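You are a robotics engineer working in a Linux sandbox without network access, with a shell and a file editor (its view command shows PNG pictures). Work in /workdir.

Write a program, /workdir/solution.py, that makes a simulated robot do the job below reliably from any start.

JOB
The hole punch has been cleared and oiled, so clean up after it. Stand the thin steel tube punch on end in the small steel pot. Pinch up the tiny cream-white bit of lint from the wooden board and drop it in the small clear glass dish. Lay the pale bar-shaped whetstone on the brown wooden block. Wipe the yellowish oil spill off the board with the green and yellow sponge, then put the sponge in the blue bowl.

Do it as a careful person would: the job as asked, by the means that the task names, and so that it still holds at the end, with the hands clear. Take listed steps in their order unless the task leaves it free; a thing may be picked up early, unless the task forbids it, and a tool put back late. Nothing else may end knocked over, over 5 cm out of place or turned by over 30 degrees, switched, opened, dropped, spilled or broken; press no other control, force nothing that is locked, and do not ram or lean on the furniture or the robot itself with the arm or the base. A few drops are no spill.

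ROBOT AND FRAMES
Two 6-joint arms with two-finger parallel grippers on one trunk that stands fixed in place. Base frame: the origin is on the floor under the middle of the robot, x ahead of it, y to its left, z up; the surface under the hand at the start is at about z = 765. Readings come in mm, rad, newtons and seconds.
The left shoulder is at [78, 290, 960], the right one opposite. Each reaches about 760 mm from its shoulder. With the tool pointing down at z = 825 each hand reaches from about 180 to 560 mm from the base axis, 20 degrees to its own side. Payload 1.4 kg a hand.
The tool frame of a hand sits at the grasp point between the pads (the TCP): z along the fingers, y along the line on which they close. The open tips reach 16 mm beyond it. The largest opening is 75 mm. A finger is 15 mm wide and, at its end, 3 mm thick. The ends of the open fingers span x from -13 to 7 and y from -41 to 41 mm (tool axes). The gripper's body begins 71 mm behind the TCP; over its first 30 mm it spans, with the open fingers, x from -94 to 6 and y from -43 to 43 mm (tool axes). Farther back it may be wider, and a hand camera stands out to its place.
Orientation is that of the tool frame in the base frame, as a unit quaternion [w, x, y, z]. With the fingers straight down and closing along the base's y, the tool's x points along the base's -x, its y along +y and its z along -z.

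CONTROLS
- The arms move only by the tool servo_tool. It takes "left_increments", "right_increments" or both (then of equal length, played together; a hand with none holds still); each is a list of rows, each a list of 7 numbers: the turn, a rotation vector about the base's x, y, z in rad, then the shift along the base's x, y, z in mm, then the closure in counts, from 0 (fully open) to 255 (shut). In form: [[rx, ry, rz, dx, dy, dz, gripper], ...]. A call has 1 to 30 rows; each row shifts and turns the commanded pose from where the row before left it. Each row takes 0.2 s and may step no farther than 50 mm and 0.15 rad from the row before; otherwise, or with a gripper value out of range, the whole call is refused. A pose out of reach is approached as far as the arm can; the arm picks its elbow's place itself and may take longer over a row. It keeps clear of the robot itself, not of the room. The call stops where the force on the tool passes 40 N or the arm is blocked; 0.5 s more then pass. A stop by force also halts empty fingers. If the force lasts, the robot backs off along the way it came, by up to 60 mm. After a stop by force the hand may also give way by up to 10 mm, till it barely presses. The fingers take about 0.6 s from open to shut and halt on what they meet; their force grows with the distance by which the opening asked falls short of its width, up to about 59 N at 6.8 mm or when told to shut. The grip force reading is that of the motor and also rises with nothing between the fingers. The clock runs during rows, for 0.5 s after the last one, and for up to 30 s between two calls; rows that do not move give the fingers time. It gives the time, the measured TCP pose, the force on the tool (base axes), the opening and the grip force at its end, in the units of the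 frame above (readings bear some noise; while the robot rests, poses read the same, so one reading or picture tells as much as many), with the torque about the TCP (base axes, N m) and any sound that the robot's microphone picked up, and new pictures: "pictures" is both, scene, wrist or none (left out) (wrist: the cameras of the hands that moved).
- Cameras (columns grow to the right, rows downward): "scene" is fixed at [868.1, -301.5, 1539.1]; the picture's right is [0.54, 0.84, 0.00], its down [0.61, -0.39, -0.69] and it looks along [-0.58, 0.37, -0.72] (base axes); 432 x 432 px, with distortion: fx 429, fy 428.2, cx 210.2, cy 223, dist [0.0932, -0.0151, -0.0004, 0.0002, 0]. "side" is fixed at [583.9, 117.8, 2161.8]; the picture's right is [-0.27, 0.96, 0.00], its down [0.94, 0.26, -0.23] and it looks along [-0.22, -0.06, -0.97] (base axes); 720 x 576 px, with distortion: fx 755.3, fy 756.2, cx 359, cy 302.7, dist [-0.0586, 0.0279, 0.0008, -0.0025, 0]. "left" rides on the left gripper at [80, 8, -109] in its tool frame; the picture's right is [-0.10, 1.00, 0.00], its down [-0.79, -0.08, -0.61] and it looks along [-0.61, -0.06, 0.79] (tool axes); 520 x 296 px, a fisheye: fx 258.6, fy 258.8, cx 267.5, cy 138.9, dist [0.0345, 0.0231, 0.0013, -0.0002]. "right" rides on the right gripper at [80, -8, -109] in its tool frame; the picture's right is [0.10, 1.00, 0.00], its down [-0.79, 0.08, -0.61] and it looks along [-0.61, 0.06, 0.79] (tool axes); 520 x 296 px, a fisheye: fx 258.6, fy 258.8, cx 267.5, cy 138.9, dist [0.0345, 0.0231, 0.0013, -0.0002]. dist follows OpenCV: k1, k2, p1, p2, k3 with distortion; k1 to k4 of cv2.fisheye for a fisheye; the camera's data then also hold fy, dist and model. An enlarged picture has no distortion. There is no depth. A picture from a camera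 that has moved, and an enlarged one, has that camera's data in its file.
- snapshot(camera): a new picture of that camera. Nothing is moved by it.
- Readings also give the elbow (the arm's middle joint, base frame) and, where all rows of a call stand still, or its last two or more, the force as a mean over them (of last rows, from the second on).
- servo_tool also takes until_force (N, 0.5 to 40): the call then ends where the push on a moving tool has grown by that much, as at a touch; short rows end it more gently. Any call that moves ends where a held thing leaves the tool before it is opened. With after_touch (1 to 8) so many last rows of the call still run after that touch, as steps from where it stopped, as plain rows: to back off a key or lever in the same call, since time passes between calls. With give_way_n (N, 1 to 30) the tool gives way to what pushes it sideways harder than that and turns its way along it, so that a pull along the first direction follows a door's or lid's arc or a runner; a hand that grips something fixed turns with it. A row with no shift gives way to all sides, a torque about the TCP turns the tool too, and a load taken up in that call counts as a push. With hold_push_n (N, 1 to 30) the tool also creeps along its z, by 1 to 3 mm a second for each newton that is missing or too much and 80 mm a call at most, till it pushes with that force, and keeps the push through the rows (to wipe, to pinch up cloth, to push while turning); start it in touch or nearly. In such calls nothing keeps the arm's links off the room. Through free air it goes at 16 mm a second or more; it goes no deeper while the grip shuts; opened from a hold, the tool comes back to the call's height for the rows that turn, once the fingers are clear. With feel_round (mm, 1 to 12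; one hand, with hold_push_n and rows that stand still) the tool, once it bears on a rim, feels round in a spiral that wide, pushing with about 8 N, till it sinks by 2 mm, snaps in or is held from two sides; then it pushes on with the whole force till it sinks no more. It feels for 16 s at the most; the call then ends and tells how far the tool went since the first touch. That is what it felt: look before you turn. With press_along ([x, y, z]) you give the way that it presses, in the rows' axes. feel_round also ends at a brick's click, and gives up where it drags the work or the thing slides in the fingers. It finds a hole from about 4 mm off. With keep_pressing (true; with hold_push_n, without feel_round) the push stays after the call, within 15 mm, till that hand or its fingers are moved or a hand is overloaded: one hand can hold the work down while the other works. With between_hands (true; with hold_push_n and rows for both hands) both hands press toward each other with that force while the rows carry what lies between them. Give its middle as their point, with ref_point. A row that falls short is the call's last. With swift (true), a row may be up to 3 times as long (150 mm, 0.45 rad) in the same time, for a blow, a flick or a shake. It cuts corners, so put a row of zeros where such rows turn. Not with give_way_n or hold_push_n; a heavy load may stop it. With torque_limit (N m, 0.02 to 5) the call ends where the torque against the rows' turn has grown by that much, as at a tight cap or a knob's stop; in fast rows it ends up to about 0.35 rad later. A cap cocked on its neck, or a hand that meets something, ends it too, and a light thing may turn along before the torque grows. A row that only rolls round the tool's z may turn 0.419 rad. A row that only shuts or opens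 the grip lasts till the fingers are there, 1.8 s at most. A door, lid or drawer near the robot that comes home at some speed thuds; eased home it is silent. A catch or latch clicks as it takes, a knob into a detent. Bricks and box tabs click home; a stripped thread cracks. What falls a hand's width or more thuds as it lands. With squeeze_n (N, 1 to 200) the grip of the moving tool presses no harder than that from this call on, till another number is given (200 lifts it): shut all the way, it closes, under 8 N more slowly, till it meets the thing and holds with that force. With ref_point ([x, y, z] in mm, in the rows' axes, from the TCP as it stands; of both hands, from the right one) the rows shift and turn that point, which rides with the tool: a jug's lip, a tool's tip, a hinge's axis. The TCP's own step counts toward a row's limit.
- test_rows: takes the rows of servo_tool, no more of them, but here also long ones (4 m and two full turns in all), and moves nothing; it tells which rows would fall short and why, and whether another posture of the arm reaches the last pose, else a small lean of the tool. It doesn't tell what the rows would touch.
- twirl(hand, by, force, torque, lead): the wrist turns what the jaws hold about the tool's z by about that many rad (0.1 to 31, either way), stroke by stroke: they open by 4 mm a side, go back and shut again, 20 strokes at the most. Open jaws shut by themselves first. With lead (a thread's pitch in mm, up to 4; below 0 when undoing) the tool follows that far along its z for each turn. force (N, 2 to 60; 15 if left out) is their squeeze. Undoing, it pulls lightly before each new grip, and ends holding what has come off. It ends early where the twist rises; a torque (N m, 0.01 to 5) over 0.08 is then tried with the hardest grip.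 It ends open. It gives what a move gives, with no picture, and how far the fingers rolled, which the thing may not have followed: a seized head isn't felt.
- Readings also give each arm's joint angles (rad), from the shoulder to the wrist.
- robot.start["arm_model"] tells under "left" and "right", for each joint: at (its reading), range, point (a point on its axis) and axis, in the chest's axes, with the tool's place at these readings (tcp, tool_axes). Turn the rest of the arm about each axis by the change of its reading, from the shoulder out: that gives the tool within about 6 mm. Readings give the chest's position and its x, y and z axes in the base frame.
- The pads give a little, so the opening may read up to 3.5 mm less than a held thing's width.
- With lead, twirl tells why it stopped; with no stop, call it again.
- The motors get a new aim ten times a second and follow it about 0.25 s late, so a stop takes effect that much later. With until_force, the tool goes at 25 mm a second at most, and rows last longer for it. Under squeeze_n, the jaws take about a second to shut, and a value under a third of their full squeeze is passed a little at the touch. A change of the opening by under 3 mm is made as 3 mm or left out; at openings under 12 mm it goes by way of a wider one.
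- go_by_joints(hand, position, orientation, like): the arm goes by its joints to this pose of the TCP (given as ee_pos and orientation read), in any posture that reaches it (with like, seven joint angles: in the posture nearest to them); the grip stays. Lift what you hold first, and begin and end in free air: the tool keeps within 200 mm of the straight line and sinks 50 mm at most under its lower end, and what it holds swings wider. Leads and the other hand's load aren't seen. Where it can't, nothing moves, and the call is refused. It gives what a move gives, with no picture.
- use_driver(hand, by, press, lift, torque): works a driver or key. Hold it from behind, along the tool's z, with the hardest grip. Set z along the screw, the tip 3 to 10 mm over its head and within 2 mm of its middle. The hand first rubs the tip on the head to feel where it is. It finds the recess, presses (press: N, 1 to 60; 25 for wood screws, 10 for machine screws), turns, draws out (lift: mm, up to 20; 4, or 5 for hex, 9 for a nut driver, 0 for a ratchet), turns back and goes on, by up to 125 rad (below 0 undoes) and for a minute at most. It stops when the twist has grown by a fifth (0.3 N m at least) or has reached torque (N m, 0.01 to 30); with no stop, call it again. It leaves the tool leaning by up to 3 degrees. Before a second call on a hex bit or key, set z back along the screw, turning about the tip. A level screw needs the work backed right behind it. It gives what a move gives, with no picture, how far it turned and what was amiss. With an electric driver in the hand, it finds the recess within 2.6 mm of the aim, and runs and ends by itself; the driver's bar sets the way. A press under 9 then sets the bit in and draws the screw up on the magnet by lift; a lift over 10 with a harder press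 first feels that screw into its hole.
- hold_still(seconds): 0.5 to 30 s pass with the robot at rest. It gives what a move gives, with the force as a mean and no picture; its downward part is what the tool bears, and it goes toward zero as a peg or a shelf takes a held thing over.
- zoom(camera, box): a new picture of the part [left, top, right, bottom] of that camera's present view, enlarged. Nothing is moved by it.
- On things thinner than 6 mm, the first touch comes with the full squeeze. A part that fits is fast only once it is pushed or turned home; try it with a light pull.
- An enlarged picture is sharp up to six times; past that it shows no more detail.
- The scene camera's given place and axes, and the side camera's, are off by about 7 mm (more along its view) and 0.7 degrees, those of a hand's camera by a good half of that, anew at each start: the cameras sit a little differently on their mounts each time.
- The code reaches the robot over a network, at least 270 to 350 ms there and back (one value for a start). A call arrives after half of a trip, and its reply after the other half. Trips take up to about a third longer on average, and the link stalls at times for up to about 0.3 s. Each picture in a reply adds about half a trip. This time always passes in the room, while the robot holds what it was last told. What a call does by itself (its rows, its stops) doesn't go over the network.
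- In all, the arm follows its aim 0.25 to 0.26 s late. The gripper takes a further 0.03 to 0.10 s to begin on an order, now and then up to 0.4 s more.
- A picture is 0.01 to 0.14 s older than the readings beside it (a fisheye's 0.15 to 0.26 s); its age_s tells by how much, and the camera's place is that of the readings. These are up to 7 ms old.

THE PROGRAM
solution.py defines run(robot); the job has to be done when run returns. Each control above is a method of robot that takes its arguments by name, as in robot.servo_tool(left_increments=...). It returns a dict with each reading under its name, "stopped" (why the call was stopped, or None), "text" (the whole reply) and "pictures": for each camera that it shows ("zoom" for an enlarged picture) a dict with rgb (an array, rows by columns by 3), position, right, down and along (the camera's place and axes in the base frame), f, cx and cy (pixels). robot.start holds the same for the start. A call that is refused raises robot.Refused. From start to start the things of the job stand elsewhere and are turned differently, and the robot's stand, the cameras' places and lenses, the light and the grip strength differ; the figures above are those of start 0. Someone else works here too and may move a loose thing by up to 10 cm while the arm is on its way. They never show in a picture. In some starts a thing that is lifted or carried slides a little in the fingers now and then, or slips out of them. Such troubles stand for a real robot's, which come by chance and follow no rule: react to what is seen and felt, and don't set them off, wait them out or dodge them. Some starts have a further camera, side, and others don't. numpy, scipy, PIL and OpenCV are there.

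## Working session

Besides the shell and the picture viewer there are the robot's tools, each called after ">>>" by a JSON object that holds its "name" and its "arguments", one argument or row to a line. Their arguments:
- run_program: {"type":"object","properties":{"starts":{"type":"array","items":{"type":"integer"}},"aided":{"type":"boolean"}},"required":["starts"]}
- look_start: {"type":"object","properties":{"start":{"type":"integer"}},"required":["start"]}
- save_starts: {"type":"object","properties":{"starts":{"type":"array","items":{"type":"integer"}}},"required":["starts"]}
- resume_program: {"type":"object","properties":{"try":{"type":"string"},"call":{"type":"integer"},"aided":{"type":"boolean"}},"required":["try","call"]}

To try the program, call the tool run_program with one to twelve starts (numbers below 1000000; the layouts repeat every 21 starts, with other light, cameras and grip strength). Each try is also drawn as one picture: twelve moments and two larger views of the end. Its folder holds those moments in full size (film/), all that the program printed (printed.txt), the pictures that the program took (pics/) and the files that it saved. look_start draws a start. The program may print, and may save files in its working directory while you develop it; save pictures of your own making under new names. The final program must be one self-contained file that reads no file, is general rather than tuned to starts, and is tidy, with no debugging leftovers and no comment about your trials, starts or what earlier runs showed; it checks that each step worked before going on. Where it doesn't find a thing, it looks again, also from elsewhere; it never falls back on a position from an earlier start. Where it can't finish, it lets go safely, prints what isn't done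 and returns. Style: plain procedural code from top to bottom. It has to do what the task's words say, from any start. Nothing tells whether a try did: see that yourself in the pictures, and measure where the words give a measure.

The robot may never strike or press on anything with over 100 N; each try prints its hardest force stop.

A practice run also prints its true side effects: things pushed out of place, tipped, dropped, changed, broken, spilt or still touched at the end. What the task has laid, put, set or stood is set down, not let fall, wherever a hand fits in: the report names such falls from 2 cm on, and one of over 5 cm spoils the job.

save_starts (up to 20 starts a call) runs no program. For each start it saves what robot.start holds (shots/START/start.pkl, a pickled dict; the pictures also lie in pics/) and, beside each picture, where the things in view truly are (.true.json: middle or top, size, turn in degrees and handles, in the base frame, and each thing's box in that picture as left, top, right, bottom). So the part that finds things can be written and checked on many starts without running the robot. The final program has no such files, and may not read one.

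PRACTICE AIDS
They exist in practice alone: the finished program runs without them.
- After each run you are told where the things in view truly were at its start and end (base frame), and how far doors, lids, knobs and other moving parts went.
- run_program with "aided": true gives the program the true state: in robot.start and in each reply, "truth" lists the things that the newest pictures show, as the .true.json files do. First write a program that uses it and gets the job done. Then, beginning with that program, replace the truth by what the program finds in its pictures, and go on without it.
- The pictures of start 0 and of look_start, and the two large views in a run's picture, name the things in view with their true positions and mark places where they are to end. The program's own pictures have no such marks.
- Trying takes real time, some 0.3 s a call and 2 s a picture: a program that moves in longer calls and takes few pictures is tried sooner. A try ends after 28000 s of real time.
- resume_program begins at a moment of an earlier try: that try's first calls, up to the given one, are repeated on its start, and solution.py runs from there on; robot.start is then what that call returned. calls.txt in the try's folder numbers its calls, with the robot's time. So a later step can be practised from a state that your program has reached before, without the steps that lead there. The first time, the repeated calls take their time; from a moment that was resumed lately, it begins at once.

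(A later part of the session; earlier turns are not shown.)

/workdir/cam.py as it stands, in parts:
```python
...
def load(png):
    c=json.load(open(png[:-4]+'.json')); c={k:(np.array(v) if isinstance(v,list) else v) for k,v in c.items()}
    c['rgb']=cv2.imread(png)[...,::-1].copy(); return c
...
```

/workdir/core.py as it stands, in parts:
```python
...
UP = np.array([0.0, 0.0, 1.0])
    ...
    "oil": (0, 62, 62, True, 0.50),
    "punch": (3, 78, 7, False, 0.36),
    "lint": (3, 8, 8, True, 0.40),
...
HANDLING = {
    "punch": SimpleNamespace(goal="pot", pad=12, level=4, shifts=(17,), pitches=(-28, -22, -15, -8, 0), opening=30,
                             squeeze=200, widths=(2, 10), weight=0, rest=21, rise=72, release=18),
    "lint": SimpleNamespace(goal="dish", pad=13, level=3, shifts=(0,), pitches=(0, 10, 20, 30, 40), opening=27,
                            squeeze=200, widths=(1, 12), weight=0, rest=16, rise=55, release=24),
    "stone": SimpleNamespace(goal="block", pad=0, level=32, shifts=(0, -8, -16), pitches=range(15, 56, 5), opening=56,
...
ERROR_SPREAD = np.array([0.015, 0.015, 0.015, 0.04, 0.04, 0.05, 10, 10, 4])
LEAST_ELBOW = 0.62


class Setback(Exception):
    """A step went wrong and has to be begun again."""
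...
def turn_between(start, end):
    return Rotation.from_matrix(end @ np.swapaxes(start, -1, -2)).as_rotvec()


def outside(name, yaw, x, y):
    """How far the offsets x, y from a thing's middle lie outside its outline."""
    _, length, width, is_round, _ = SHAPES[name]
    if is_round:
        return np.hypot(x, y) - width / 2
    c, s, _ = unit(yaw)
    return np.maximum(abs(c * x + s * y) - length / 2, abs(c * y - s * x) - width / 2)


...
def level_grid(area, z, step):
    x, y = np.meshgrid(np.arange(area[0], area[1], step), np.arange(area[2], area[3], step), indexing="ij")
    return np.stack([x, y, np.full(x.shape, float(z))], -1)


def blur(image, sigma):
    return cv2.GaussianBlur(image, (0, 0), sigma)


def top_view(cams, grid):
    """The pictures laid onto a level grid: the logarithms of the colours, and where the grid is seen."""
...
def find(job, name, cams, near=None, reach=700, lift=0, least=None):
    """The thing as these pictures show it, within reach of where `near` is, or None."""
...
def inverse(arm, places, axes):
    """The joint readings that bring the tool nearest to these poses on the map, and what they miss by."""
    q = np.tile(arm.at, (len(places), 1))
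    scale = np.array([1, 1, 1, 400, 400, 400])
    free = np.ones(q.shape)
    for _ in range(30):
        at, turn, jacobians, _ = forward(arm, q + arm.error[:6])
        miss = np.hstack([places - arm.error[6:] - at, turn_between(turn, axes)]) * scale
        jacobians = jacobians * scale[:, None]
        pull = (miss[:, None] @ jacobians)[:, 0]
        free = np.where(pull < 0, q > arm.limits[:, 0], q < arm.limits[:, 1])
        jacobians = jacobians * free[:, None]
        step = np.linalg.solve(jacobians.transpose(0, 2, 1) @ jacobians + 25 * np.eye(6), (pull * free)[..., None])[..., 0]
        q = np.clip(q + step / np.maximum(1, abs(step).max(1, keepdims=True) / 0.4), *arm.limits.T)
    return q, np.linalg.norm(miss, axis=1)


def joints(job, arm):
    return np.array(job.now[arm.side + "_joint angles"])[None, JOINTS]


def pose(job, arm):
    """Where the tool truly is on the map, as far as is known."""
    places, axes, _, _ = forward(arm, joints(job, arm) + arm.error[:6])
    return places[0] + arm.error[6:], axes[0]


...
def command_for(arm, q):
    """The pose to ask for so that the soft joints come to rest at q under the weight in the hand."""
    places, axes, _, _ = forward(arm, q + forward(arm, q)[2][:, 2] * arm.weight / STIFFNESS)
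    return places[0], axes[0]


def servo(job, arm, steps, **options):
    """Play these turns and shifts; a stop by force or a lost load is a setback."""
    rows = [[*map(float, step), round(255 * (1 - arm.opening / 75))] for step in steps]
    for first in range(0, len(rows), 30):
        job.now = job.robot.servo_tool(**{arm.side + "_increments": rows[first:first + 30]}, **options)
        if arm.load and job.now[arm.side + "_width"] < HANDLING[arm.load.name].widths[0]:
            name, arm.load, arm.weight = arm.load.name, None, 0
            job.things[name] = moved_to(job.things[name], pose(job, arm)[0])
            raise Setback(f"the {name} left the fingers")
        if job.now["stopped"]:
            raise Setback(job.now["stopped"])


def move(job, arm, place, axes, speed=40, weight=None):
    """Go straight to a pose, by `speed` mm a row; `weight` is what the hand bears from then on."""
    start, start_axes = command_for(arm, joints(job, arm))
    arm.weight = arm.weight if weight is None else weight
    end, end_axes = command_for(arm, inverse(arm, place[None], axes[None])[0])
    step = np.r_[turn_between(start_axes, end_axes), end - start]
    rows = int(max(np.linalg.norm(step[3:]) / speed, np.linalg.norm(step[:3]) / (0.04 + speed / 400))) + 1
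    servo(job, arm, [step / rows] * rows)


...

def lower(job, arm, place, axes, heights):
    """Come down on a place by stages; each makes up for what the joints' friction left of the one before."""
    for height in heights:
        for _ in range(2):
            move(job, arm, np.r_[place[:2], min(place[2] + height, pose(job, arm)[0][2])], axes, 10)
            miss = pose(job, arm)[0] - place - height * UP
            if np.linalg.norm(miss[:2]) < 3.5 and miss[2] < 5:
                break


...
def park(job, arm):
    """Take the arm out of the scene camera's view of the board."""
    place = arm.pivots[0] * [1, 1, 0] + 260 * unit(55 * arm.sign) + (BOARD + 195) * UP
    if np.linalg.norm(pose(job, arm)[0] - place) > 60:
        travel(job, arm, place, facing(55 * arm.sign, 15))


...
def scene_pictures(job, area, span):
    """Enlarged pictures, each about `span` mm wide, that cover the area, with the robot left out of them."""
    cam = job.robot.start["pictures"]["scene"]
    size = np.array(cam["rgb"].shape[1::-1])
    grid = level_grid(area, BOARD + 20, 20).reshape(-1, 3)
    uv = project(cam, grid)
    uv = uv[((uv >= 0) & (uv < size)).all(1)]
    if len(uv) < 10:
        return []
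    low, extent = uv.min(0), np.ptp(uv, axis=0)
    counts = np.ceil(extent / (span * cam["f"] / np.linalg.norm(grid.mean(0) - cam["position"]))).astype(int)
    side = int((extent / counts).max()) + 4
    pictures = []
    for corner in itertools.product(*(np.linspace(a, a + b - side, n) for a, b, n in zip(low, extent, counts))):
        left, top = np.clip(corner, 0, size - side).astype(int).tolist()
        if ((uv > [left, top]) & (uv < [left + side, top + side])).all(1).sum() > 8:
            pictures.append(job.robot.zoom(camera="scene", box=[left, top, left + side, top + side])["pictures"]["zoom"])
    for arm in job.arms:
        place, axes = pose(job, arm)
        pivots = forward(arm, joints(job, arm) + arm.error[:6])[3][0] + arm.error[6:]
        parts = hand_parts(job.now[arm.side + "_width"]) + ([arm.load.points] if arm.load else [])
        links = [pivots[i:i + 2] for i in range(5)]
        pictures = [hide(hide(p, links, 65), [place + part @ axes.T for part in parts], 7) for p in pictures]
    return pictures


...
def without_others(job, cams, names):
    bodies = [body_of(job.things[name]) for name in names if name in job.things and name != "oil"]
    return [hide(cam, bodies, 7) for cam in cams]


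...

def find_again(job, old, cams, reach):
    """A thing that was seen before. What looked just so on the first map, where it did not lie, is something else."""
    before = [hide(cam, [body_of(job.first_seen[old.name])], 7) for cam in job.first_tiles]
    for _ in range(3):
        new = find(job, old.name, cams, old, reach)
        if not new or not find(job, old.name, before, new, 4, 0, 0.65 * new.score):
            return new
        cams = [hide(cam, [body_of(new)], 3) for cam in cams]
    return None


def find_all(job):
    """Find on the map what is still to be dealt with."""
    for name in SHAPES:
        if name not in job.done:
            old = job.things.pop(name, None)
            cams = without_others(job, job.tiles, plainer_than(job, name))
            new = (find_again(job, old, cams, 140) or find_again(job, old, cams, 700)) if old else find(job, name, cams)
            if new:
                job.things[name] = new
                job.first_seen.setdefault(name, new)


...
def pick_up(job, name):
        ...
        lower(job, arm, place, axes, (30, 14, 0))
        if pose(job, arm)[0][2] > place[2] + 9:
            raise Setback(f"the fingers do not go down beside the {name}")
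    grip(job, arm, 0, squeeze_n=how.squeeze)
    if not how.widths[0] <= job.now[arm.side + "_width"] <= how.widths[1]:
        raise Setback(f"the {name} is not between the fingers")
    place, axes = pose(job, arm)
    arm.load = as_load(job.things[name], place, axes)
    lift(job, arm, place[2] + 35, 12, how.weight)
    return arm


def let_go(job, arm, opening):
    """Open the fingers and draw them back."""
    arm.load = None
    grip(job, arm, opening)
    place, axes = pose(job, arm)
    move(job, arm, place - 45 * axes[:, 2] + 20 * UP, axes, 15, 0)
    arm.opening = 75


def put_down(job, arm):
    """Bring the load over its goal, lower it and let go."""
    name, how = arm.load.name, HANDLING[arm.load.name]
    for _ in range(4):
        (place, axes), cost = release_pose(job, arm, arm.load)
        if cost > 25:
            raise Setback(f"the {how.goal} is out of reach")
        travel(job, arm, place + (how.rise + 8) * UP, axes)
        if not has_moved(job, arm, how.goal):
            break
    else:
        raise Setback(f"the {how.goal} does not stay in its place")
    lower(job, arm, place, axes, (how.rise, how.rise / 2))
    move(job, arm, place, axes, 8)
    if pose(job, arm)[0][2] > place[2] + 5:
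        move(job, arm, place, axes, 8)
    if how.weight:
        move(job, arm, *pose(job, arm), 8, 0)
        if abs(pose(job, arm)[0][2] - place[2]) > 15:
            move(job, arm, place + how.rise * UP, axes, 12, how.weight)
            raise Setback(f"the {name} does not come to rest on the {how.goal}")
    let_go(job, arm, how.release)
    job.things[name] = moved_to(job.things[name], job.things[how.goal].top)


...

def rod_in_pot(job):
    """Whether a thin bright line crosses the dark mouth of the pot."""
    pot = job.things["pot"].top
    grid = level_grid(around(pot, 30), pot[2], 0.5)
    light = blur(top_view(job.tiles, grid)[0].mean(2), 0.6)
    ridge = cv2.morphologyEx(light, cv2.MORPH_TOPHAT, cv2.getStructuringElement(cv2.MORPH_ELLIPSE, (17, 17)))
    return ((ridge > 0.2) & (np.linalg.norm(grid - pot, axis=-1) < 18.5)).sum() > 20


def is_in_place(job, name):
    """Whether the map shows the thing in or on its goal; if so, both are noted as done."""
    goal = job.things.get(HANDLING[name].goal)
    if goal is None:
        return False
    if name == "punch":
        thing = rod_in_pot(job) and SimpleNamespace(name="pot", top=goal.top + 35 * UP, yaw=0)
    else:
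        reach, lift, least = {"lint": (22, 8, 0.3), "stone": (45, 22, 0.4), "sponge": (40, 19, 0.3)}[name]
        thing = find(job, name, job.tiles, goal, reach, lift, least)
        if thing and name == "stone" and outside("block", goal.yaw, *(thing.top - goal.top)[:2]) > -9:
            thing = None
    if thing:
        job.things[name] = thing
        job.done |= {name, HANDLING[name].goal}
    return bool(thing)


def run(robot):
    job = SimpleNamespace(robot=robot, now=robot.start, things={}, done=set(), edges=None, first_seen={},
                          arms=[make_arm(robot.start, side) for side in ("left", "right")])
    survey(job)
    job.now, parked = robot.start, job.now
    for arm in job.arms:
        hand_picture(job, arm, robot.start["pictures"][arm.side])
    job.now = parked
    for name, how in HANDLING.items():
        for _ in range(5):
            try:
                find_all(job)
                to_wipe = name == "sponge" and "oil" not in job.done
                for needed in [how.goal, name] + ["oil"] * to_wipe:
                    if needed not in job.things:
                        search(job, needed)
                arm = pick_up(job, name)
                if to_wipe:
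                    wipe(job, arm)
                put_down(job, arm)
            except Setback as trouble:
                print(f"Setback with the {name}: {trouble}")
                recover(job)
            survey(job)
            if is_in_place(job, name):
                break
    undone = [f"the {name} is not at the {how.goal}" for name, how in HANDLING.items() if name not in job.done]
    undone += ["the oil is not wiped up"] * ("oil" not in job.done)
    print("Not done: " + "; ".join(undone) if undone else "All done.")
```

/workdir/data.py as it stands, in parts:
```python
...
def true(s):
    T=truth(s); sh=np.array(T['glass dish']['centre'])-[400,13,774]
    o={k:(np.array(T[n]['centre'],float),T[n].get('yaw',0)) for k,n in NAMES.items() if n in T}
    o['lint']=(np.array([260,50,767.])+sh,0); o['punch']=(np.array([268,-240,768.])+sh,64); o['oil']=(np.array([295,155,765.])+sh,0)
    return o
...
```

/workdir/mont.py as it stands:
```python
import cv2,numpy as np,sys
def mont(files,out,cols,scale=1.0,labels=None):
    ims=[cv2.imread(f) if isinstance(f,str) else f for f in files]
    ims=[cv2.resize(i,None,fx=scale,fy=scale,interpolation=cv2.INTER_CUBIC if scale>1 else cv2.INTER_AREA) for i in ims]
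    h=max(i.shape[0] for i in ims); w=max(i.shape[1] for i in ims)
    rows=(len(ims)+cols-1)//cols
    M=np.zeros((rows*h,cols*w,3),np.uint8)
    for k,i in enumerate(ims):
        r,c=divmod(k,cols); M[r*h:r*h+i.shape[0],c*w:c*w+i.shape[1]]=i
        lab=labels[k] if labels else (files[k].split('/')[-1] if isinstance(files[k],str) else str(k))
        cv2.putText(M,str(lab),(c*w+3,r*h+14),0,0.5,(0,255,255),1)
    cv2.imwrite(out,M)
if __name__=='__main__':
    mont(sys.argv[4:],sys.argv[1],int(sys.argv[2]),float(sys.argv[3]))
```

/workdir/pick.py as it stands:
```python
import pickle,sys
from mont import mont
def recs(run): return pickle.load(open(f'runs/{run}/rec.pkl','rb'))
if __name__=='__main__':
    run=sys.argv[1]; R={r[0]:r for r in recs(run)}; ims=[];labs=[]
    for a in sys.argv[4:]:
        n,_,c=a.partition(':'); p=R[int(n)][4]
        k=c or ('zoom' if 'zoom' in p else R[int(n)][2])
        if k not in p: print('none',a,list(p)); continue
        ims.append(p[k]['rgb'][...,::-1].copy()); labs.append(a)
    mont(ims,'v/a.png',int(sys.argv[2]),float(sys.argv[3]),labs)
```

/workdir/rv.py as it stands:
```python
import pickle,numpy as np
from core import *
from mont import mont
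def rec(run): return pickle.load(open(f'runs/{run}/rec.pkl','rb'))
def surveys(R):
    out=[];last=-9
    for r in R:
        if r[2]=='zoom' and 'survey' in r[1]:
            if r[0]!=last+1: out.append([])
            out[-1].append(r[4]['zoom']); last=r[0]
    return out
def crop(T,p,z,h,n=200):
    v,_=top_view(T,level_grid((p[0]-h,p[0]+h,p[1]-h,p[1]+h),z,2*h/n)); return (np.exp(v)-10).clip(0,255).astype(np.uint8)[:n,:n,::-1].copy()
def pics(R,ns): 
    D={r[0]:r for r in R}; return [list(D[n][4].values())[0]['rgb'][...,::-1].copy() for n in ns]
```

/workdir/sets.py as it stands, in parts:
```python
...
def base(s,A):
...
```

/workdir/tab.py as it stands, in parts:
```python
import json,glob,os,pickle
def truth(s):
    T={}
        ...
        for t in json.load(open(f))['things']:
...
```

```bash
cd /workdir && cat d11.py; cat sets.py; cat lg.sh sm.sh; cat fin.py; ls; ls runs 2>/dev/null | head -50
```

```text
from sets import *
import sys
def mouth(T,pot):
    return blur(top_view(T,level_grid(around(pot,45),pot[2],0.6))[0].mean(2),0.8)[:150,:150]
def change(A,B,p,q):
    a,b=mouth(A,p),mouth(B,q)
    (dy,dx),_=cv2.phaseCorrelate(a.astype(float),b.astype(float),cv2.createHanningWindow(a.shape[::-1],cv2.CV_64F))
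    b=mouth(B,q+0.6*np.array([dx,dy,0]))
    b=b-np.median(b-a)
    k=np.ones((3,3))
    d=np.maximum(b-cv2.dilate(a,k),cv2.erode(a,k)-b)
    r=np.hypot(*(np.mgrid[:150,:150]-75))*0.6
    return a,b,d,r,(round(dx,1),round(dy,1))
ims=[[],[],[]]
for run in sys.argv[1:]:
    S=surveys(rec(run)); A=S[0]; B=S[1][:len(A)]; s=int(run.split('start')[1]); job=base(s,A)
    p=job.things['pot']; q=find(job,'pot',B,p,30)
    a,b,d,r,sh=change(A,B,p.top,q.top)
    print(run,q.top-p.top,sh,[[int((d[r<R]>t).sum()*.36) for t in (0.1,0.15,0.25)] for R in (20,26,34)])
    for i,x in enumerate(((a-3)*100,(b-3)*100,d*600)): ims[i].append(x.clip(0,255).astype(np.uint8))
cv2.imwrite('v/a.png',np.vstack([np.hstack(i) for i in ims]))
import pickle,glob,os,re,numpy as np
from rv import *
from data import true,tilesets
def allsets():
    """first-survey tile sets of every run, cached"""
    C=pickle.load(open('v/sets.pkl','rb')) if os.path.exists('v/sets.pkl') else {s:T for s,T in tilesets()}
    n=len(C)
    for d in sorted(glob.glob('runs/0*_start*')):
        run=os.path.basename(d); s=int(run.split('start')[1])
        if int(run[:3])>=7 and s not in C and os.path.exists(d+'/rec.pkl'):
            C[s]=surveys(rec(run))[0]
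    if len(C)!=n or not os.path.exists('v/sets.pkl'): pickle.dump(C,open('v/sets.pkl','wb'))
    return C

def base(s,A):
    f=f'v/base{s}.pkl'
    if os.path.exists(f): return pickle.load(open(f,'rb'))
    job=SimpleNamespace(edges=board_edges(A),things={},done=set())
    for n in list(SHAPES)[:7]:
        t=find(job,n,without_others(job,A,list(job.things)))
        if t: job.things[n]=t
    pickle.dump(job,open(f,'wb')); return job
# lg.sh RUN from to [width]
awk -v a=$2 -v b=$3 '/^[0-9]/{n=$1} n>=a&&n<=b' runs/$1/log.txt | sed -E 's/ +/ /g; s/\[ /[/g; s/\.([] ])/\1/g; s/pick_up/pu/; s/put_down/pd/; s/ el [0-9.]+//' | cut -c1-${4:-170}
# sm.sh RUN from to : terse log
bash lg.sh $1 $2 $3 400 | grep -v "find .* none" | grep -v -E "^ find (${4:-bowl|sponge|block|stone|dish|oil|pot|lint|punch}) s" | sed -E 's/ t[0-9.]+ [0-9]+ d \[[^]]*\]//; s/ tilt ([0-9]+) \[[^]]*\]/ \1/; s/\.0//g; s/, / /g; s/; the commanded pose is now the measured one//; s/stopped in row/STOP/' | cut -c1-175
# fin.py RUN... : before/after crops of the goals from the first and last survey
import sys
from rv import *
rows=[]
for run in sys.argv[1:]:
    R=rec(run); S=surveys(R); A=S[0]; B=S[-1][-len(A):]
    job=SimpleNamespace(edges=board_edges(A),things={})
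    T={}
    for n in ('bowl','sponge','block','pot','stone','dish','oil'):
        t=find(job,n,without_others(job,A,list(job.things)))
        if t: job.things[n]=t
    T=job.things
    ims=[crop(B,T['pot'].top,815,50,170),crop(B,T['dish'].top,775,45,170),crop(B,T['block'].top,800,125,170),crop(A,T['oil'].top,765,85,170),crop(B,T['oil'].top,765,85,170),crop(B,T['bowl'].top,810,90,170)]
    cv2.putText(ims[0],run,(3,165),0,0.45,(0,255,255),1)
    rows.append(np.hstack(ims))
cv2.imwrite('v/a.png',np.vstack(rows))
cam.py
cmdtrace.py
core.py
core_v1.py
d1.py
d10.py
d11.py
d12.py
d2.py
d3.py
d4.py
d5.py
d6.py
d7.py
d8.py
d9.py
data.py
devlib.py
e1.py
e2.py
e3.py
fin.py
jq.py
kin.py
lg.sh
mont.py
obs.pkl
pick.py
pics
r1.py
r2.py
r3.py
r4.py
r5.py
r6.py
ref.npy
ref.py
reg.py
runs
rv.py
see.py
sets.py
shim.py
shots
sm.sh
solution.py
start0
tab.py
v
003_start0
004_start0
005_start2
005_start3
006_start1
006_start11
006_start13
006_start18
006_start20
006_start5
006_start6
006_start9
007_start0
007_start4
008_start0
008_start4
009_start2
009_start30
009_start31
009_start33
009_start36
009_start39
010_start39
011_start30
012_start33
013_start33
```

```bash
cd /workdir && cat data.py | head -30; python3 -c "
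from data import true
for s in range(0,21):
    T=true(s)
    t=T['lint'] if 'lint' in T else None
    print(s,t)
" 2>&1 | cut -c1-260; cat rv.py
```

```text
from pick import recs
from tab import truth
import numpy as np,glob
NAMES=dict(punch='fine hole punch',pot='tool pot',lint='bit of lint',dish='glass dish',stone='whetstone',block='burnishing block',sponge='sponge',bowl='water bowl')
def true(s):
    T=truth(s); sh=np.array(T['glass dish']['centre'])-[400,13,774]
    o={k:(np.array(T[n]['centre'],float),T[n].get('yaw',0)) for k,n in NAMES.items() if n in T}
    o['lint']=(np.array([260,50,767.])+sh,0); o['punch']=(np.array([268,-240,768.])+sh,64); o['oil']=(np.array([295,155,765.])+sh,0)
    return o
def tilesets():
    for s in (1,5,6,9,11,13,18,20):
        yield s,[r[4]['zoom'] for r in recs(f'006_start{s}') if r[1]=='tile']
0 (array([260.,  50., 767.]), 0)
1 (array([310., 100., 767.]), 0)
2 (array([360.,   0., 767.]), 0)
3 (array([310., 100., 767.]), 0)
4 (array([360.,  50., 767.]), 0)
5 (array([260.,   0., 767.]), 0)
6 (array([260., 100., 767.]), 0)
7 (array([360.,  50., 767.]), 0)
8 (array([310.,  50., 767.]), 0)
9 (array([360.,   0., 767.]), 0)
10 (array([360.,   0., 767.]), 0)
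11 (array([360., 100., 767.]), 0)
12 (array([360.,   0., 767.]), 0)
13 (array([360., 100., 767.]), 0)
14 (array([310.,   0., 767.]), 0)
15 (array([360., 100., 767.]), 0)
16 (array([310., 100., 767.]), 0)
17 (array([360., 100., 767.]), 0)
18 (array([360.,  50., 767.]), 0)
19 (array([310.,   0., 767.]), 0)
20 (array([310., 100., 767.]), 0)
import pickle,numpy as np
from core import *
from mont import mont
def rec(run): return pickle.load(open(f'runs/{run}/rec.pkl','rb'))
def surveys(R):
    out=[];last=-9
    for r in R:
        if r[2]=='zoom' and 'survey' in r[1]:
            if r[0]!=last+1: out.append([])
            out[-1].append(r[4]['zoom']); last=r[0]
    return out
def crop(T,p,z,h,n=200):
    v,_=top_view(T,level_grid((p[0]-h,p[0]+h,p[1]-h,p[1]+h),z,2*h/n)); return (np.exp(v)-10).clip(0,255).astype(np.uint8)[:n,:n,::-1].copy()
def pics(R,ns): 
    D={r[0]:r for r in R}; return [list(D[n][4].values())[0]['rgb'][...,::-1].copy() for n in ns]
```

```bash
cd /workdir && for r in 008_start0 008_start4 009_start2 009_start30 009_start31 009_start33 009_start36 009_start39; do echo == $r; grep -n -E "TRUE.*lint|choose_grasp" runs/$r/log.txt | cut -c1-130 | head -14 | tail -13; done 2>&1 | head -120
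```

```text
== 008_start0
10:   TRUE 5 lint [260.0, 50.0, 767.0] yaw -90.0 tilt 6 [764.0, 769.0]
22:   choose_grasp right (0, -28, 17)
68:   choose_grasp right (60, 0, 0)
79:   TRUE 41 lint [256.0, 42.0, 785.0] yaw -77.0 tilt 28 [781.0, 790.0] | to [260.  59. 819.] err [ -4.  -7. -23.] 2.2
81:   TRUE 42 lint [256.0, 43.0, 796.0] yaw -77.0 tilt 28 [791.0, 800.0] | to [256.  51. 806.] err [1. 1. 0.] 0.1
83:   TRUE 43 lint [398.0, 20.0, 860.0] yaw -90.0 tilt 29 [856.0, 865.0] | to [400.  21. 858.] err [-1.  5.  9.] 1.4
88:   TRUE 46 lint [403.0, 12.0, 846.0] yaw -91.0 tilt 30 [841.0, 850.0] | to [400.  21. 850.] err [1. 1. 2.] 0.6
90:   TRUE 47 lint [402.0, 10.0, 817.0] yaw -91.0 tilt 30 [813.0, 822.0] | to [400.  21. 823.] err [-0. -1.  1.] 0.3
92:   TRUE 48 lint [403.0, 10.0, 786.0] yaw -140.0 tilt 91 [780.0, 792.0] | to [400.  21. 795.] err [ 2.  1. -1.] 0.2
94:   TRUE 49 lint [406.0, 7.0, 773.0] yaw 178.0 tilt 156 [769.0, 777.0]
109:   choose_grasp left (0, 30, 0)
150:   choose_grasp left (0, 10, 0)
== 008_start4
22:   choose_grasp right (0, -28, 17)
68:   choose_grasp left (-45, 0, 0)
100:   choose_grasp left (-45, 0, 0)
111:   TRUE 74 lint [354.0, 56.0, 787.0] yaw -90.0 tilt 9 [784.0, 789.0] | to [363.  61. 815.] err [ -6.   6. -19.] 1.9
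113:   TRUE 75 lint [354.0, 55.0, 807.0] yaw -90.0 tilt 9 [804.0, 810.0] | to [358.  67. 816.] err [ 0. -1.  0.] 0.1
115:   TRUE 76 lint [495.0, 7.0, 857.0] yaw -78.0 tilt 19 [853.0, 861.0] | to [499.  24. 854.] err [-2. -2. 10.] 1.2
120:   TRUE 79 lint [504.0, 9.0, 840.0] yaw -77.0 tilt 18 [836.0, 844.0] | to [499.  24. 846.] err [ 3. -2.  1.] 0.4
122:   TRUE 80 lint [505.0, 10.0, 817.0] yaw -77.0 tilt 18 [814.0, 821.0] | to [499.  24. 818.] err [ 3. -1.  6.] 0.4
124:   TRUE 81 lint [502.0, 12.0, 808.0] yaw -77.0 tilt 17 [805.0, 812.0] | to [499.  24. 818.] err [-1.  1. -4.] 0.4
126:   TRUE 82 lint [504.0, 11.0, 788.0] yaw -77.0 tilt 18 [784.0, 792.0] | to [499.  24. 791.] err [ 1. -1.  4.] 0.2
128:   TRUE 83 lint [506.0, 10.0, 773.0] yaw -75.0 tilt 6 [770.0, 775.0]
143:   choose_grasp left (0, 55, 0)
189:   choose_grasp left (0, 10, 0)
== 009_start2
22:   choose_grasp right (0, -28, 17)
70:   choose_grasp right (45, 0, 0)
83:   TRUE 57 lint [354.0, -7.0, 776.0] yaw -89.0 tilt 5 [774.0, 779.0] | to [353. -13. 815.] err [ -8.  -7. -25.] 2.5
85:   TRUE 58 lint [362.0, 1.0, 804.0] yaw -89.0 tilt 3 [801.0, 806.0] | to [353. -13. 815.] err [1. 1. 3.] 0.3
87:   TRUE 59 lint [499.0, -34.0, 851.0] yaw -102.0 tilt 18 [847.0, 855.0] | to [492. -53. 859.] err [-1.  1.  4.] 0.7
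88:   TRUE 60 lint [501.0, -33.0, 853.0] yaw -101.0 tilt 18 [849.0, 856.0]
93:   TRUE 62 lint [509.0, -33.0, 854.0] yaw -102.0 tilt 20 [850.0, 858.0] | to [492. -53. 851.] err [ 6.  3. 14.] 1.9
95:   TRUE 63 lint [504.0, -36.0, 838.0] yaw -102.0 tilt 18 [835.0, 842.0] | to [492. -53. 851.] err [ 0.  2. -1.] 0.3
97:   TRUE 64 lint [503.0, -37.0, 812.0] yaw -102.0 tilt 17 [808.0, 816.0] | to [492. -53. 823.] err [-1.  0. -1.] 0.4
99:   TRUE 65 lint [505.0, -37.0, 786.0] yaw -102.0 tilt 18 [782.0, 789.0] | to [492. -53. 796.] err [1. 0. 1.] 0.3
101:   TRUE 66 lint [506.0, -36.0, 773.0] yaw -103.0 tilt 6 [770.0, 775.0]
116:   choose_grasp right (0, 55, 0)
149:   choose_grasp right (0, 55, 0)
== 009_start30
38:   choose_grasp right (45, 0, 0)
50:   TRUE 33 lint [363.0, -2.0, 768.0] yaw -87.0 tilt 12 [765.0, 771.0]
52:   TRUE 34 lint [355.0, -8.0, 782.0] yaw -87.0 tilt 14 [779.0, 785.0] | to [357.  -1. 814.] err [ -7.  -5. -18.] 1.8
54:   TRUE 35 lint [362.0, 0.0, 802.0] yaw -86.0 tilt 13 [799.0, 805.0] | to [357.  -1. 814.] err [0. 2. 1.] 0.2
56:   TRUE 36 lint [495.0, -35.0, 851.0] yaw -99.0 tilt 10 [848.0, 854.0] | to [495. -37. 858.] err [2. 4. 9.] 1.5
57:   TRUE 37 lint [497.0, -34.0, 855.0] yaw -99.0 tilt 10 [852.0, 858.0]
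59:   TRUE 38 lint [487.0, -12.0, 767.0] yaw -111.0 tilt 6 [764.0, 769.0]
105:   choose_grasp right (-15, 30, 0)
163:   choose_grasp right (-15, 30, 0)
221:   choose_grasp right (-15, 30, 0)
311:   choose_grasp right (0, 55, 0)
351:   choose_grasp right (0, 45, 0)
406:   choose_grasp right (0, 45, 0)
== 009_start31
22:   choose_grasp right (0, -28, 17)
102:   choose_grasp right (45, 0, 0)
115:   TRUE 72 lint [354.0, -6.0, 778.0] yaw -88.0 tilt 12 [775.0, 781.0] | to [358.  14. 816.] err [ -6.  -6. -24.] 2.1
117:   TRUE 73 lint [362.0, 3.0, 804.0] yaw -88.0 tilt 11 [801.0, 807.0] | to [358.  14. 816.] err [2. 4. 2.] 0.4
119:   TRUE 74 lint [499.0, -39.0, 847.0] yaw -98.0 tilt 16 [844.0, 850.0] | to [497. -26. 859.] err [-3. -2. -0.] 0.5
121:   TRUE 76 lint [500.0, -38.0, 846.0] yaw -150.0 tilt 94 [840.0, 852.0]
125:   TRUE 77 lint [505.0, -35.0, 848.0] yaw -151.0 tilt 94 [842.0, 854.0] | to [497. -26. 851.] err [3. 1. 9.] 1.1
127:   TRUE 78 lint [504.0, -35.0, 842.0] yaw -151.0 tilt 94 [836.0, 848.0] | to [497. -26. 851.] err [1. 2. 3.] 0.6
129:   TRUE 79 lint [504.0, -35.0, 815.0] yaw -151.0 tilt 94 [808.0, 821.0] | to [497. -26. 824.] err [2. 2. 4.] 1.0
131:   TRUE 80 lint [500.0, -39.0, 779.0] yaw -151.0 tilt 94 [773.0, 786.0] | to [497. -26. 796.] err [-2. -1. -4.] 1.0
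133:   TRUE 81 lint [504.0, -41.0, 773.0] yaw 172.0 tilt 156 [769.0, 777.0]
148:   choose_grasp right (0, 55, 0)
192:   choose_grasp left (0, 10, 0)
== 009_start33
22:   choose_grasp right (0, -28, 17)
70:   choose_grasp right (45, 0, 0)
82:   TRUE 56 lint [362.0, -1.0, 770.0] yaw -92.0 tilt 18 [766.0, 773.0]
84:   TRUE 57 lint [357.0, -6.0, 784.0] yaw -92.0 tilt 19 [780.0, 787.0] | to [363.  -5. 812.] err [ -6.  -6. -20.] 2.0
86:   TRUE 58 lint [363.0, 2.0, 806.0] yaw -92.0 tilt 19 [802.0, 810.0] | to [363.  -5. 812.] err [2. 2. 3.] 0.6
88:   TRUE 59 lint [498.0, -36.0, 849.0] yaw -107.0 tilt 28 [845.0, 853.0] | to [501. -45. 855.] err [-3.  1.  1.] 0.5
93:   TRUE 62 lint [504.0, -33.0, 848.0] yaw -107.0 tilt 31 [843.0, 852.0] | to [501. -45. 847.] err [3. 4. 6.] 1.0
95:   TRUE 63 lint [500.0, -37.0, 837.0] yaw -108.0 tilt 30 [832.0, 841.0] | to [501. -45. 847.] err [-2.  0. -4.] 0.1
97:   TRUE 64 lint [505.0, -36.0, 825.0] yaw -108.0 tilt 32 [821.0, 830.0] | to [501. -45. 819.] err [ 3.  1. 11.] 1.0
99:   TRUE 65 lint [504.0, -39.0, 812.0] yaw -108.0 tilt 31 [808.0, 816.0] | to [501. -45. 819.] err [ 0. -2. -2.] 0.3
101:   TRUE 66 lint [512.0, -45.0, 773.0] yaw -89.0 tilt 6 [770.0, 775.0] | to [501. -45. 792.] err [1. 0. 2.] 0.3
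118:   choose_grasp right (0, 55, 0)
161:   choose_grasp left (0, 10, 0)
== 009_start36
10:   TRUE 5 lint [360.0, 100.0, 767.0] yaw -90.0 tilt 6 [764.0, 769.0]
22:   choose_grasp right (0, -28, 17)
73:   choose_grasp left (-30, 0, 0)
86:   TRUE 46 lint [354.0, 104.0, 782.0] yaw -87.0 tilt 7 [780.0, 785.0] | to [340.  98. 816.] err [ -6.   4. -18.] 1.6
88:   TRUE 47 lint [361.0, 99.0, 801.0] yaw -86.0 tilt 6 [798.0, 803.0] | to [340.  98. 816.] err [ 1. -0.  0.] 0.2
90:   TRUE 48 lint [502.0, 58.0, 855.0] yaw -86.0 tilt 16 [851.0, 858.0] | to [482.  62. 859.] err [-1. -2.  9.] 0.7
95:   TRUE 51 lint [504.0, 60.0, 842.0] yaw -86.0 tilt 17 [838.0, 845.0] | to [482.  62. 851.] err [ 4. -2.  4.] 0.9
97:   TRUE 52 lint [502.0, 62.0, 836.0] yaw -86.0 tilt 16 [832.0, 839.0] | to [482.  62. 851.] err [ 1.  0. -1.] 0.1
99:   TRUE 53 lint [501.0, 62.0, 810.0] yaw -86.0 tilt 16 [807.0, 814.0] | to [482.  62. 824.] err [0. 1. 0.] 0.3
101:   TRUE 54 lint [502.0, 62.0, 784.0] yaw -86.0 tilt 16 [780.0, 787.0] | to [482.  62. 796.] err [ 1. -0.  1.] 0.0
103:   TRUE 55 lint [503.0, 61.0, 773.0] yaw -85.0 tilt 6 [770.0, 775.0]
118:   choose_grasp left (0, 55, 0)
161:   choose_grasp left (0, 10, 0)
== 009_start39
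22:   choose_grasp right (0, -28, 17)
73:   choose_grasp left (-45, 0, 0)
85:   TRUE 55 lint [359.0, 48.0, 768.0] yaw -91.0 tilt 13 [765.0, 772.0]
87:   TRUE 56 lint [352.0, 54.0, 784.0] yaw -91.0 tilt 13 [781.0, 787.0] | to [361.  57. 813.] err [ -7.   6. -17.] 2.0
89:   TRUE 57 lint [360.0, 47.0, 801.0] yaw -91.0 tilt 13 [798.0, 804.0] | to [361.  57. 813.] err [ 2. -1. -0.] 0.4
91:   TRUE 58 lint [497.0, 2.0, 859.0] yaw -80.0 tilt 26 [855.0, 863.0] | to [499.  21. 857.] err [ 1. -4. 11.] 1.4
96:   TRUE 61 lint [502.0, 11.0, 843.0] yaw -79.0 tilt 26 [839.0, 847.0] | to [499.  21. 849.] err [ 2. -0.  4.] 0.6
98:   TRUE 62 lint [502.0, 11.0, 813.0] yaw -79.0 tilt 26 [809.0, 818.0] | to [499.  21. 821.] err [-0. -0.  0.] 0.3
100:   TRUE 63 lint [504.0, 12.0, 786.0] yaw -79.0 tilt 26 [782.0, 790.0] | to [499.  21. 794.] err [1. 1. 1.] 0.2
102:   TRUE 64 lint [505.0, 13.0, 773.0] yaw -83.0 tilt 6 [770.0, 775.0]
117:   choose_grasp left (0, 55, 0)
185:   choose_grasp left (0, 55, 0)
236:   choose_grasp left (0, 10, 0)
```

```bash
cd /workdir && grep -n -i "stop" runs/009_start39/log.txt | cut -c1-20; bash sm.sh 009_start39 100 150 | grep -v -E "^ (find|register)" | cut -c1-200 | head -60; for r in 008_start0 009_start2 009_start30 009_start36; do grep -E "find (lint|punch) w" runs/$r/log.txt | grep -v none | awk '{printf "%s:%s ", $2, $NF}'; echo; done
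```

```text
147:104 put_down/low
214:153 put_down l t
220:156 recover/trav
103 pd/lower l p [629 -111 858] [-30 59 -4] F [12 -9 -6] w 32.3 
 TRUE 103 stone [626 -100 812] yaw -36 2 | to [642 -91 853] err [-2 -0 -17] 1.1
104 pd/lower l p [628 -111 852] [-30 59 -4] F [2 -2 -1] w 32.3 ['STOP 1 (left hand): the arm was blocked']
 TRUE 104 stone [627 -99 810] yaw -36 1 | to [642 -91 837] err [-3 0 -5] 1.5
105 recover/travel/lift l p [616 -103 860] [-30 55 -3] F [-4 3 -8] w 32.3 
 TRUE 105 stone [614 -89 818] yaw -36 5 | to [639 -91 881] err [-11 8 -40] 3.9
106 recover/travel/lift l p [618 -102 892] [-30 55 -3] F [-5 3 -8] w 32.3 
 TRUE 106 stone [614 -89 848] yaw -36 5 | to [639 -91 881] err [-9 9 -9] 3.5
107 recover/travel/lift l p [624 -108 899] [-30 58 -4] F [-13 10 -6] w 32.3 
 TRUE 107 stone [622 -95 851] yaw -36 1 | to [639 -91 881] err [-3 3 -3] 0.8
108 recover/travel l p [596 117 891] [9 59 -9] F [-2 0 -7] w 32.3 
 TRUE 108 stone [595 122 849] yaw -2 1 | to [604 137 881] err [-1 -2 -9] 1.1
109 recover/travel l p [600 119 870] [11 61 -10] F [-5 1 -3] w 32.3 
 TRUE 109 stone [600 122 829] yaw -1 4 | to [604 137 833] err [3 -1 18] 1.8
110 recover/lower l p [598 121 834] [8 60 -7] F [-3 1 -2] w 32.3 
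 TRUE 110 stone [598 126 794] yaw -1 2 | to [604 137 818] err [1 2 -2] 0.7
111 recover/lower l p [599 119 832] [9 60 -8] F [-1 0 -2] w 32.3 
 TRUE 111 stone [600 125 791] yaw -1 2 | to [604 137 806] err [1 -1 6] 0.4
112 recover/lower l p [601 119 828] [8 61 -8] F [1 -1 0] w 32.3 
 TRUE 112 stone [601 124 789] yaw -2 1 | to [604 137 806] err [3 -1 4] 0.8
113 recover l p [600 118 823] [8 60 -8] F [-9 4 7] w 32.3 | to [607 136 811] err [-0 -1 -5] 0.3
114 recover/let_go/grip l p [599 118 818] [7 60 -7] F [-5 1 3] w 54.1 
 TRUE 114 bowl [570 240 793] yaw -177 0
115 recover/let_go l p [557 122 840] [5 57 -4] F [6 -2 -3] w 54.5 
 TRUE 115 bowl [568 246 793] yaw 176 0 | to [568 136 845] err [-5 4 -22] 3
 recover done
116 survey/park/travel/lift l p [551 125 873] [4 56 -4] F [-0 1 -5] w 74.9 | to [563 140 863] err [-5 4 -7] 1.2
117 survey/park/travel l p [204 511 973] [58 20 -1] F [-1 -5 -4] w 74.9 | to [209 513 960] err [2 -4 7] 1.2
 is_in_place stone False cpu 43
 choose_grasp left (0 55 0)
129 pu/travel l p [593 116 908] [8 58 -8] F [-7 3 0] w 74.9 | to [604 128 887] err [-3 6 2] 0.5
135 pu l p [604 106 860] [8 59 -8] F [-1 0 1] w 74.9 | to [604 128 837] err [5 -4 7] 0.7
141 pu/lower l p [599 108 845] [7 59 -8] F [3 -1 1] w 56.1 | to [604 128 827] err [1 -2 -1] 0.1
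142 pu/lower l p [598 109 830] [7 59 -7] F [-0 -0 3] w 56.1 | to [604 128 811] err [0 0 0] 0.2
143 pu/lower l p [597 109 814] [7 59 -7] F [-2 1 3] w 56.1 | to [604 128 797] err [-1 -1 -0] 0.2
144 pu/grip l p [598 112 815] [7 59 -7] F [-1 2 4] w 32.7 
 TRUE 144 stone [602 121 788] yaw -2 0
145 pu/lift l p [596 112 840] [7 59 -7] F [1 -0 -9] w 32.7 
 TRUE 145 stone [598 119 808] yaw -2 0 | to [604 130 832] err [-2 0 -11] 0.4
146 pu/lift l p [598 112 852] [7 60 -7] F [1 -1 -10] w 32.7 
 TRUE 146 stone [600 118 820] yaw -2 0 | to [604 130 832] err [-0 -1 1] 0.4
147 pd/travel l p [632 -112 900] [-28 62 -5] F [-18 13 -7] w 32.7 
 TRUE 147 stone [632 -99 849] yaw -35 2 | to [639 -89 855] err [5 -3 24] 2.3
 TRUE 148 stone [633 -100 851] yaw -35 2
 TRUE 149 stone [634 -100 853] yaw -35 2
punch:s0.40 punch:s0.41 lint:s0.66 lint:s0.96 
punch:s0.42 punch:s0.36 lint:s0.63 lint:s0.87 
lint:s0.69 lint:s0.74 lint:s0.50 lint:s0.45 lint:s0.45 
punch:s0.39 punch:s0.41 lint:s0.82 lint:s0.84 
```

```bash
cd /workdir && cp core.py core_v2.py && python3 - <<'EOF'
import re
s=open('core.py').read()
def rep(a,b,n=1):
    global s
    assert s.count(a)==n,(a,s.count(a))
    s=s.replace(a,b)
rep('''"punch": (3, 78, 7, False, 0.36),''','''"punch": (3, 78, 7, False, 0.40),''')
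rep('''weight=0, rest=16, rise=55, release=24),''','''weight=0, rest=16, rise=20, release=24),''')
rep('''    free = np.ones(q.shape)
''','')
rep('''        if job.now["stopped"]:
            raise Setback(job.now["stopped"])
''','''        if job.now["stopped"]:
            arm.weight = 0
            raise Setback(job.now["stopped"])
''')
a=s.index('def move(job'); b=s.index('def lower(job')
s=s[:a]+'''def move(job, arm, place, axes, speed=40, resting=False):
    """Go straight to a pose, by `speed` mm a row, bearing the load unless it is resting on something.

    A rising shoulder is led beyond its aim by the play that its friction gives it, and then eased.
    """
    now, goal = joints(job, arm), inverse(arm, place[None], axes[None])[0]
    start = command_for(arm, now)
    arm.weight = HANDLING[arm.load.name].weight if arm.load and not resting else 0
    rising = goal[0, 1] < now[0, 1] - 0.002
    peak = command_for(arm, goal - rising * np.eye(6)[1] * (SHOULDER_PLAY + 0.001 * arm.weight))
    step = step_between(start, peak)
    rows = int(max(np.linalg.norm(step[3:]) / speed, np.linalg.norm(step[:3]) / (0.04 + speed / 400))) + 1
    ease = [np.zeros(6), np.zeros(6), step_between(peak, command_for(arm, goal))] if rising else []
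    servo(job, arm, [step / rows] * rows + ease)


def lift(job, arm, height, speed):
    """Go straight up to a height, and make up for what the soft joints leave of the way."""
    place, axes = pose(job, arm)
    for _ in range(3):
        move(job, arm, np.r_[place[:2], height], axes, speed)
        if pose(job, arm)[0][2] > height - 8:
            break


'''+s[b:]
rep('''def outside(name, yaw, x, y):''','''def step_between(start, end):
    return np.r_[turn_between(start[1], end[1]), end[0] - start[0]]


def outside(name, yaw, x, y):''')
rep('''LEAST_ELBOW = 0.62
''','''SHOULDER_PLAY = 0.016
LEAST_ELBOW = 0.62
''')
rep('''lift(job, arm, place[2] + 35, 12, how.weight)''','''lift(job, arm, place[2] + 35, 12)''')
rep('''20 * UP, axes, 15, 0)''','''20 * UP, axes, 15)''')
rep('''move(job, arm, *pose(job, arm), 8, 0)''','''move(job, arm, *pose(job, arm), 8, resting=True)''',2)
rep('''            move(job, arm, place + how.rise * UP, axes, 12, how.weight)
''','')
# looking
rep('''    for arm in job.arms:
        park(job, arm)
    job.tiles =''','''    for arm in job.arms:
        try:
            park(job, arm)
        except Setback as trouble:
            print("While clearing the view:", trouble)
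    job.tiles =''')
rep('''def find_again(job, old, cams, reach):''','''def changes(job):
    """The map divided by the first map: plain grey wherever nothing has changed."""
    return [dict(now, rgb=(130 * (now["rgb"] + 10.0) / (first["rgb"] + 10.0) - 10).clip(0, 255),
                 clear=now["clear"] & first["clear"]) for now, first in zip(job.tiles, job.first_tiles)]


def find_again(job, old, cams, reach):''')
rep('''            new = (find_again(job, old, cams, 140) or find_again(job, old, cams, 700)) if old else find(job, name, cams)
''','''            new = find_again(job, old, cams, 140) if old else find(job, name, cams)
            if old and not new and name == "lint":
                new = find(job, name, without_others(job, changes(job), job.done), old, 700, 0, 0.3)
            if old and not new:
                new = find_again(job, old, cams, 700)
''')
a=s.index('def rod_in_pot'); b=s.index('def run(robot)')
s=s[:a]+'''def rod_in_pot(job):
    """Whether something shows in the mouth of the pot that was not there on the first map."""
    def mouth(tiles, top):
        grid = level_grid((top[0] - 45, top[0] + 45, top[1] - 45, top[1] + 45), top[2], 0.6)[:150, :150]
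        return blur(top_view(tiles, grid)[0].mean(2), 0.8).astype(float)

    top = job.things["pot"].top
    before = mouth(job.first_tiles, job.first_seen["pot"].top)
    (dy, dx), _ = cv2.phaseCorrelate(before.copy(), mouth(job.tiles, top), cv2.createHanningWindow((150, 150), cv2.CV_64F))
    after = mouth(job.tiles, top + 0.6 * np.array([dx, dy, 0]))
    after -= np.median(after - before)
    change = np.maximum(after - cv2.dilate(before, np.ones((3, 3))), cv2.erode(before, np.ones((3, 3))) - after)
    return (change[np.hypot(*np.mgrid[-75:75, -75:75]) < 43] > 0.15).sum() > 42


def is_in_place(job, name):
    """Whether the map shows the thing in or on its goal; if so, both are noted as done."""
    goal = job.things.get(HANDLING[name].goal)
    if goal is None:
        return False
    if name == "punch":
        thing = rod_in_pot(job) and SimpleNamespace(name="pot", top=goal.top + 35 * UP, yaw=0)
    else:
        cams, lift, least, spare = {"lint": (changes(job), 6, 0.3, -3.5), "stone": (job.tiles, 22, 0.4, -9),
                                    "sponge": (job.tiles, 19, 0.3, -30)}[name]
        thing = find(job, name, cams, goal, 45, lift, least)
        if thing and outside(goal.name, goal.yaw, *(thing.top - goal.top)[:2]) > spare:
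            thing = None
    if thing:
        job.things[name] = thing
        job.done |= {name, HANDLING[name].goal}
    return bool(thing)


'''+s[b:]
open('core.py','w').write(s)
EOF
cat > d13.py <<'EOF'
from sets import *
import sys
for run in sys.argv[1:]:
    R=rec(run); S=surveys(R); A=S[0]; s=int(run.split('start')[1]); b=base(s,A)
    out=[]
    for k,B in enumerate(S[1:]):
        B=B[-len(A):]
        job=SimpleNamespace(edges=b.edges,things=dict(b.things),first_seen=dict(b.things),done=set(),tiles=B,first_tiles=A)
        C=changes(job)
        t=find(job,'lint',C,b.things['dish'],45,6,0.01)
        u=find(job,'lint',without_others(job,C,['pot']),b.things['dish'],700,0,0.01) if k<3 else None
        f=lambda t:f"{(t.top-b.things['dish'].top)[:2].round()} {t.score:.2f}" if t else '-'
        out.append(f"{int(rod_in_pot(job))} {f(t)} | {f(u)}")
        if k>=3: break
    print(run,' ;; '.join(out),flush=True)
EOF
OMP_NUM_THREADS=1 python3 d13.py 008_start0 008_start4 009_start2 009_start30 > o1.txt 2>&1 &
OMP_NUM_THREADS=1 python3 d13.py 009_start31 009_start33 009_start36 009_start39 > o2.txt 2>&1; wait; cat o1.txt o2.txt
```

```text
Traceback (most recent call last):
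  File "/workdir/d13.py", line 9, in <module>
    C=changes(job)
  File "/workdir/core.py", line 602, in changes
    clear=now["clear"] & first["clear"]) for now, first in zip(job.tiles, job.first_tiles)]
          ~~~^^^^^^^^^
KeyError: 'clear'
Traceback (most recent call last):
  File "/workdir/d13.py", line 9, in <module>
    C=changes(job)
  File "/workdir/core.py", line 602, in changes
    clear=now["clear"] & first["clear"]) for now, first in zip(job.tiles, job.first_tiles)]
          ~~~^^^^^^^^^
KeyError: 'clear'
```

```bash
cd /workdir && sed -i 's/tiles=B,first_tiles=A/tiles=[hide(c,[],0) for c in B],first_tiles=[hide(c,[],0) for c in A]/' d13.py
OMP_NUM_THREADS=1 python3 d13.py 008_start0 008_start4 009_start2 009_start30 > o1.txt 2>&1 &
OMP_NUM_THREADS=1 python3 d13.py 009_start31 009_start33 009_start36 009_start39 > o2.txt 2>&1; wait; cat o1.txt o2.txt
```

```text
008_start0 1 - | [-140. -288.] 0.30 ;; 1 [ 5. -5.] 0.61 | [ 2. -2.] 0.62 ;; 1 [ 5. -5.] 0.59 | [ 2. -2.] 0.59 ;; 1 [ 5. -5.] 0.59 | -
008_start4 1 [24.  9.] 0.02 | [-145. -281.] 0.37 ;; 1 [ -8. -26.] 0.01 | [-145. -281.] 0.36 ;; 1 [ 5. -1.] 0.55 | [0. 3.] 0.57 ;; 1 [ 5. -1.] 0.56 | -
009_start2 1 [ 26. -12.] 0.02 | [-120. -224.] 0.30 ;; 1 [5. 2.] 0.63 | [3. 0.] 0.65 ;; 1 [5. 2.] 0.63 | [3. 0.] 0.66 ;; 1 [5. 2.] 0.64 | -
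009_start30 0 [-10.  22.] 0.21 | [-12.  25.] 0.21 ;; 0 [-11.  22.] 0.22 | [-12.  24.] 0.23 ;; 0 [-10.  22.] 0.21 | [-12.  25.] 0.22 ;; 0 [-10.  22.] 0.22 | -
009_start31 1 [-8. 16.] 0.01 | [-148. -294.] 0.30 ;; 1 - | [-148. -294.] 0.31 ;; 1 [ 4. -2.] 0.62 | [2. 0.] 0.64 ;; 1 [ 4. -2.] 0.62 | -
009_start33 1 [  0. -22.] 0.05 | [-151. -287.] 0.28 ;; 1 [11. -8.] 0.63 | [ 8. -6.] 0.62 ;; 1 [11. -8.] 0.64 | [ 8. -6.] 0.63 ;; 1 [11. -8.] 0.63 | -
009_start36 1 - | [-117. -224.] 0.34 ;; 1 [ 1. -1.] 0.58 | [-4. -2.] 0.59 ;; 1 [ 1. -1.] 0.58 | [-4. -2.] 0.59 ;; 1 [ 1. -1.] 0.58 | -
009_start39 1 [ 19. -31.] 0.02 | [-147. -291.] 0.46 ;; 1 [5. 2.] 0.51 | [4. 6.] 0.51 ;; 1 [5. 2.] 0.51 | [4. 6.] 0.51 ;; 1 [5. 2.] 0.48 | -
```

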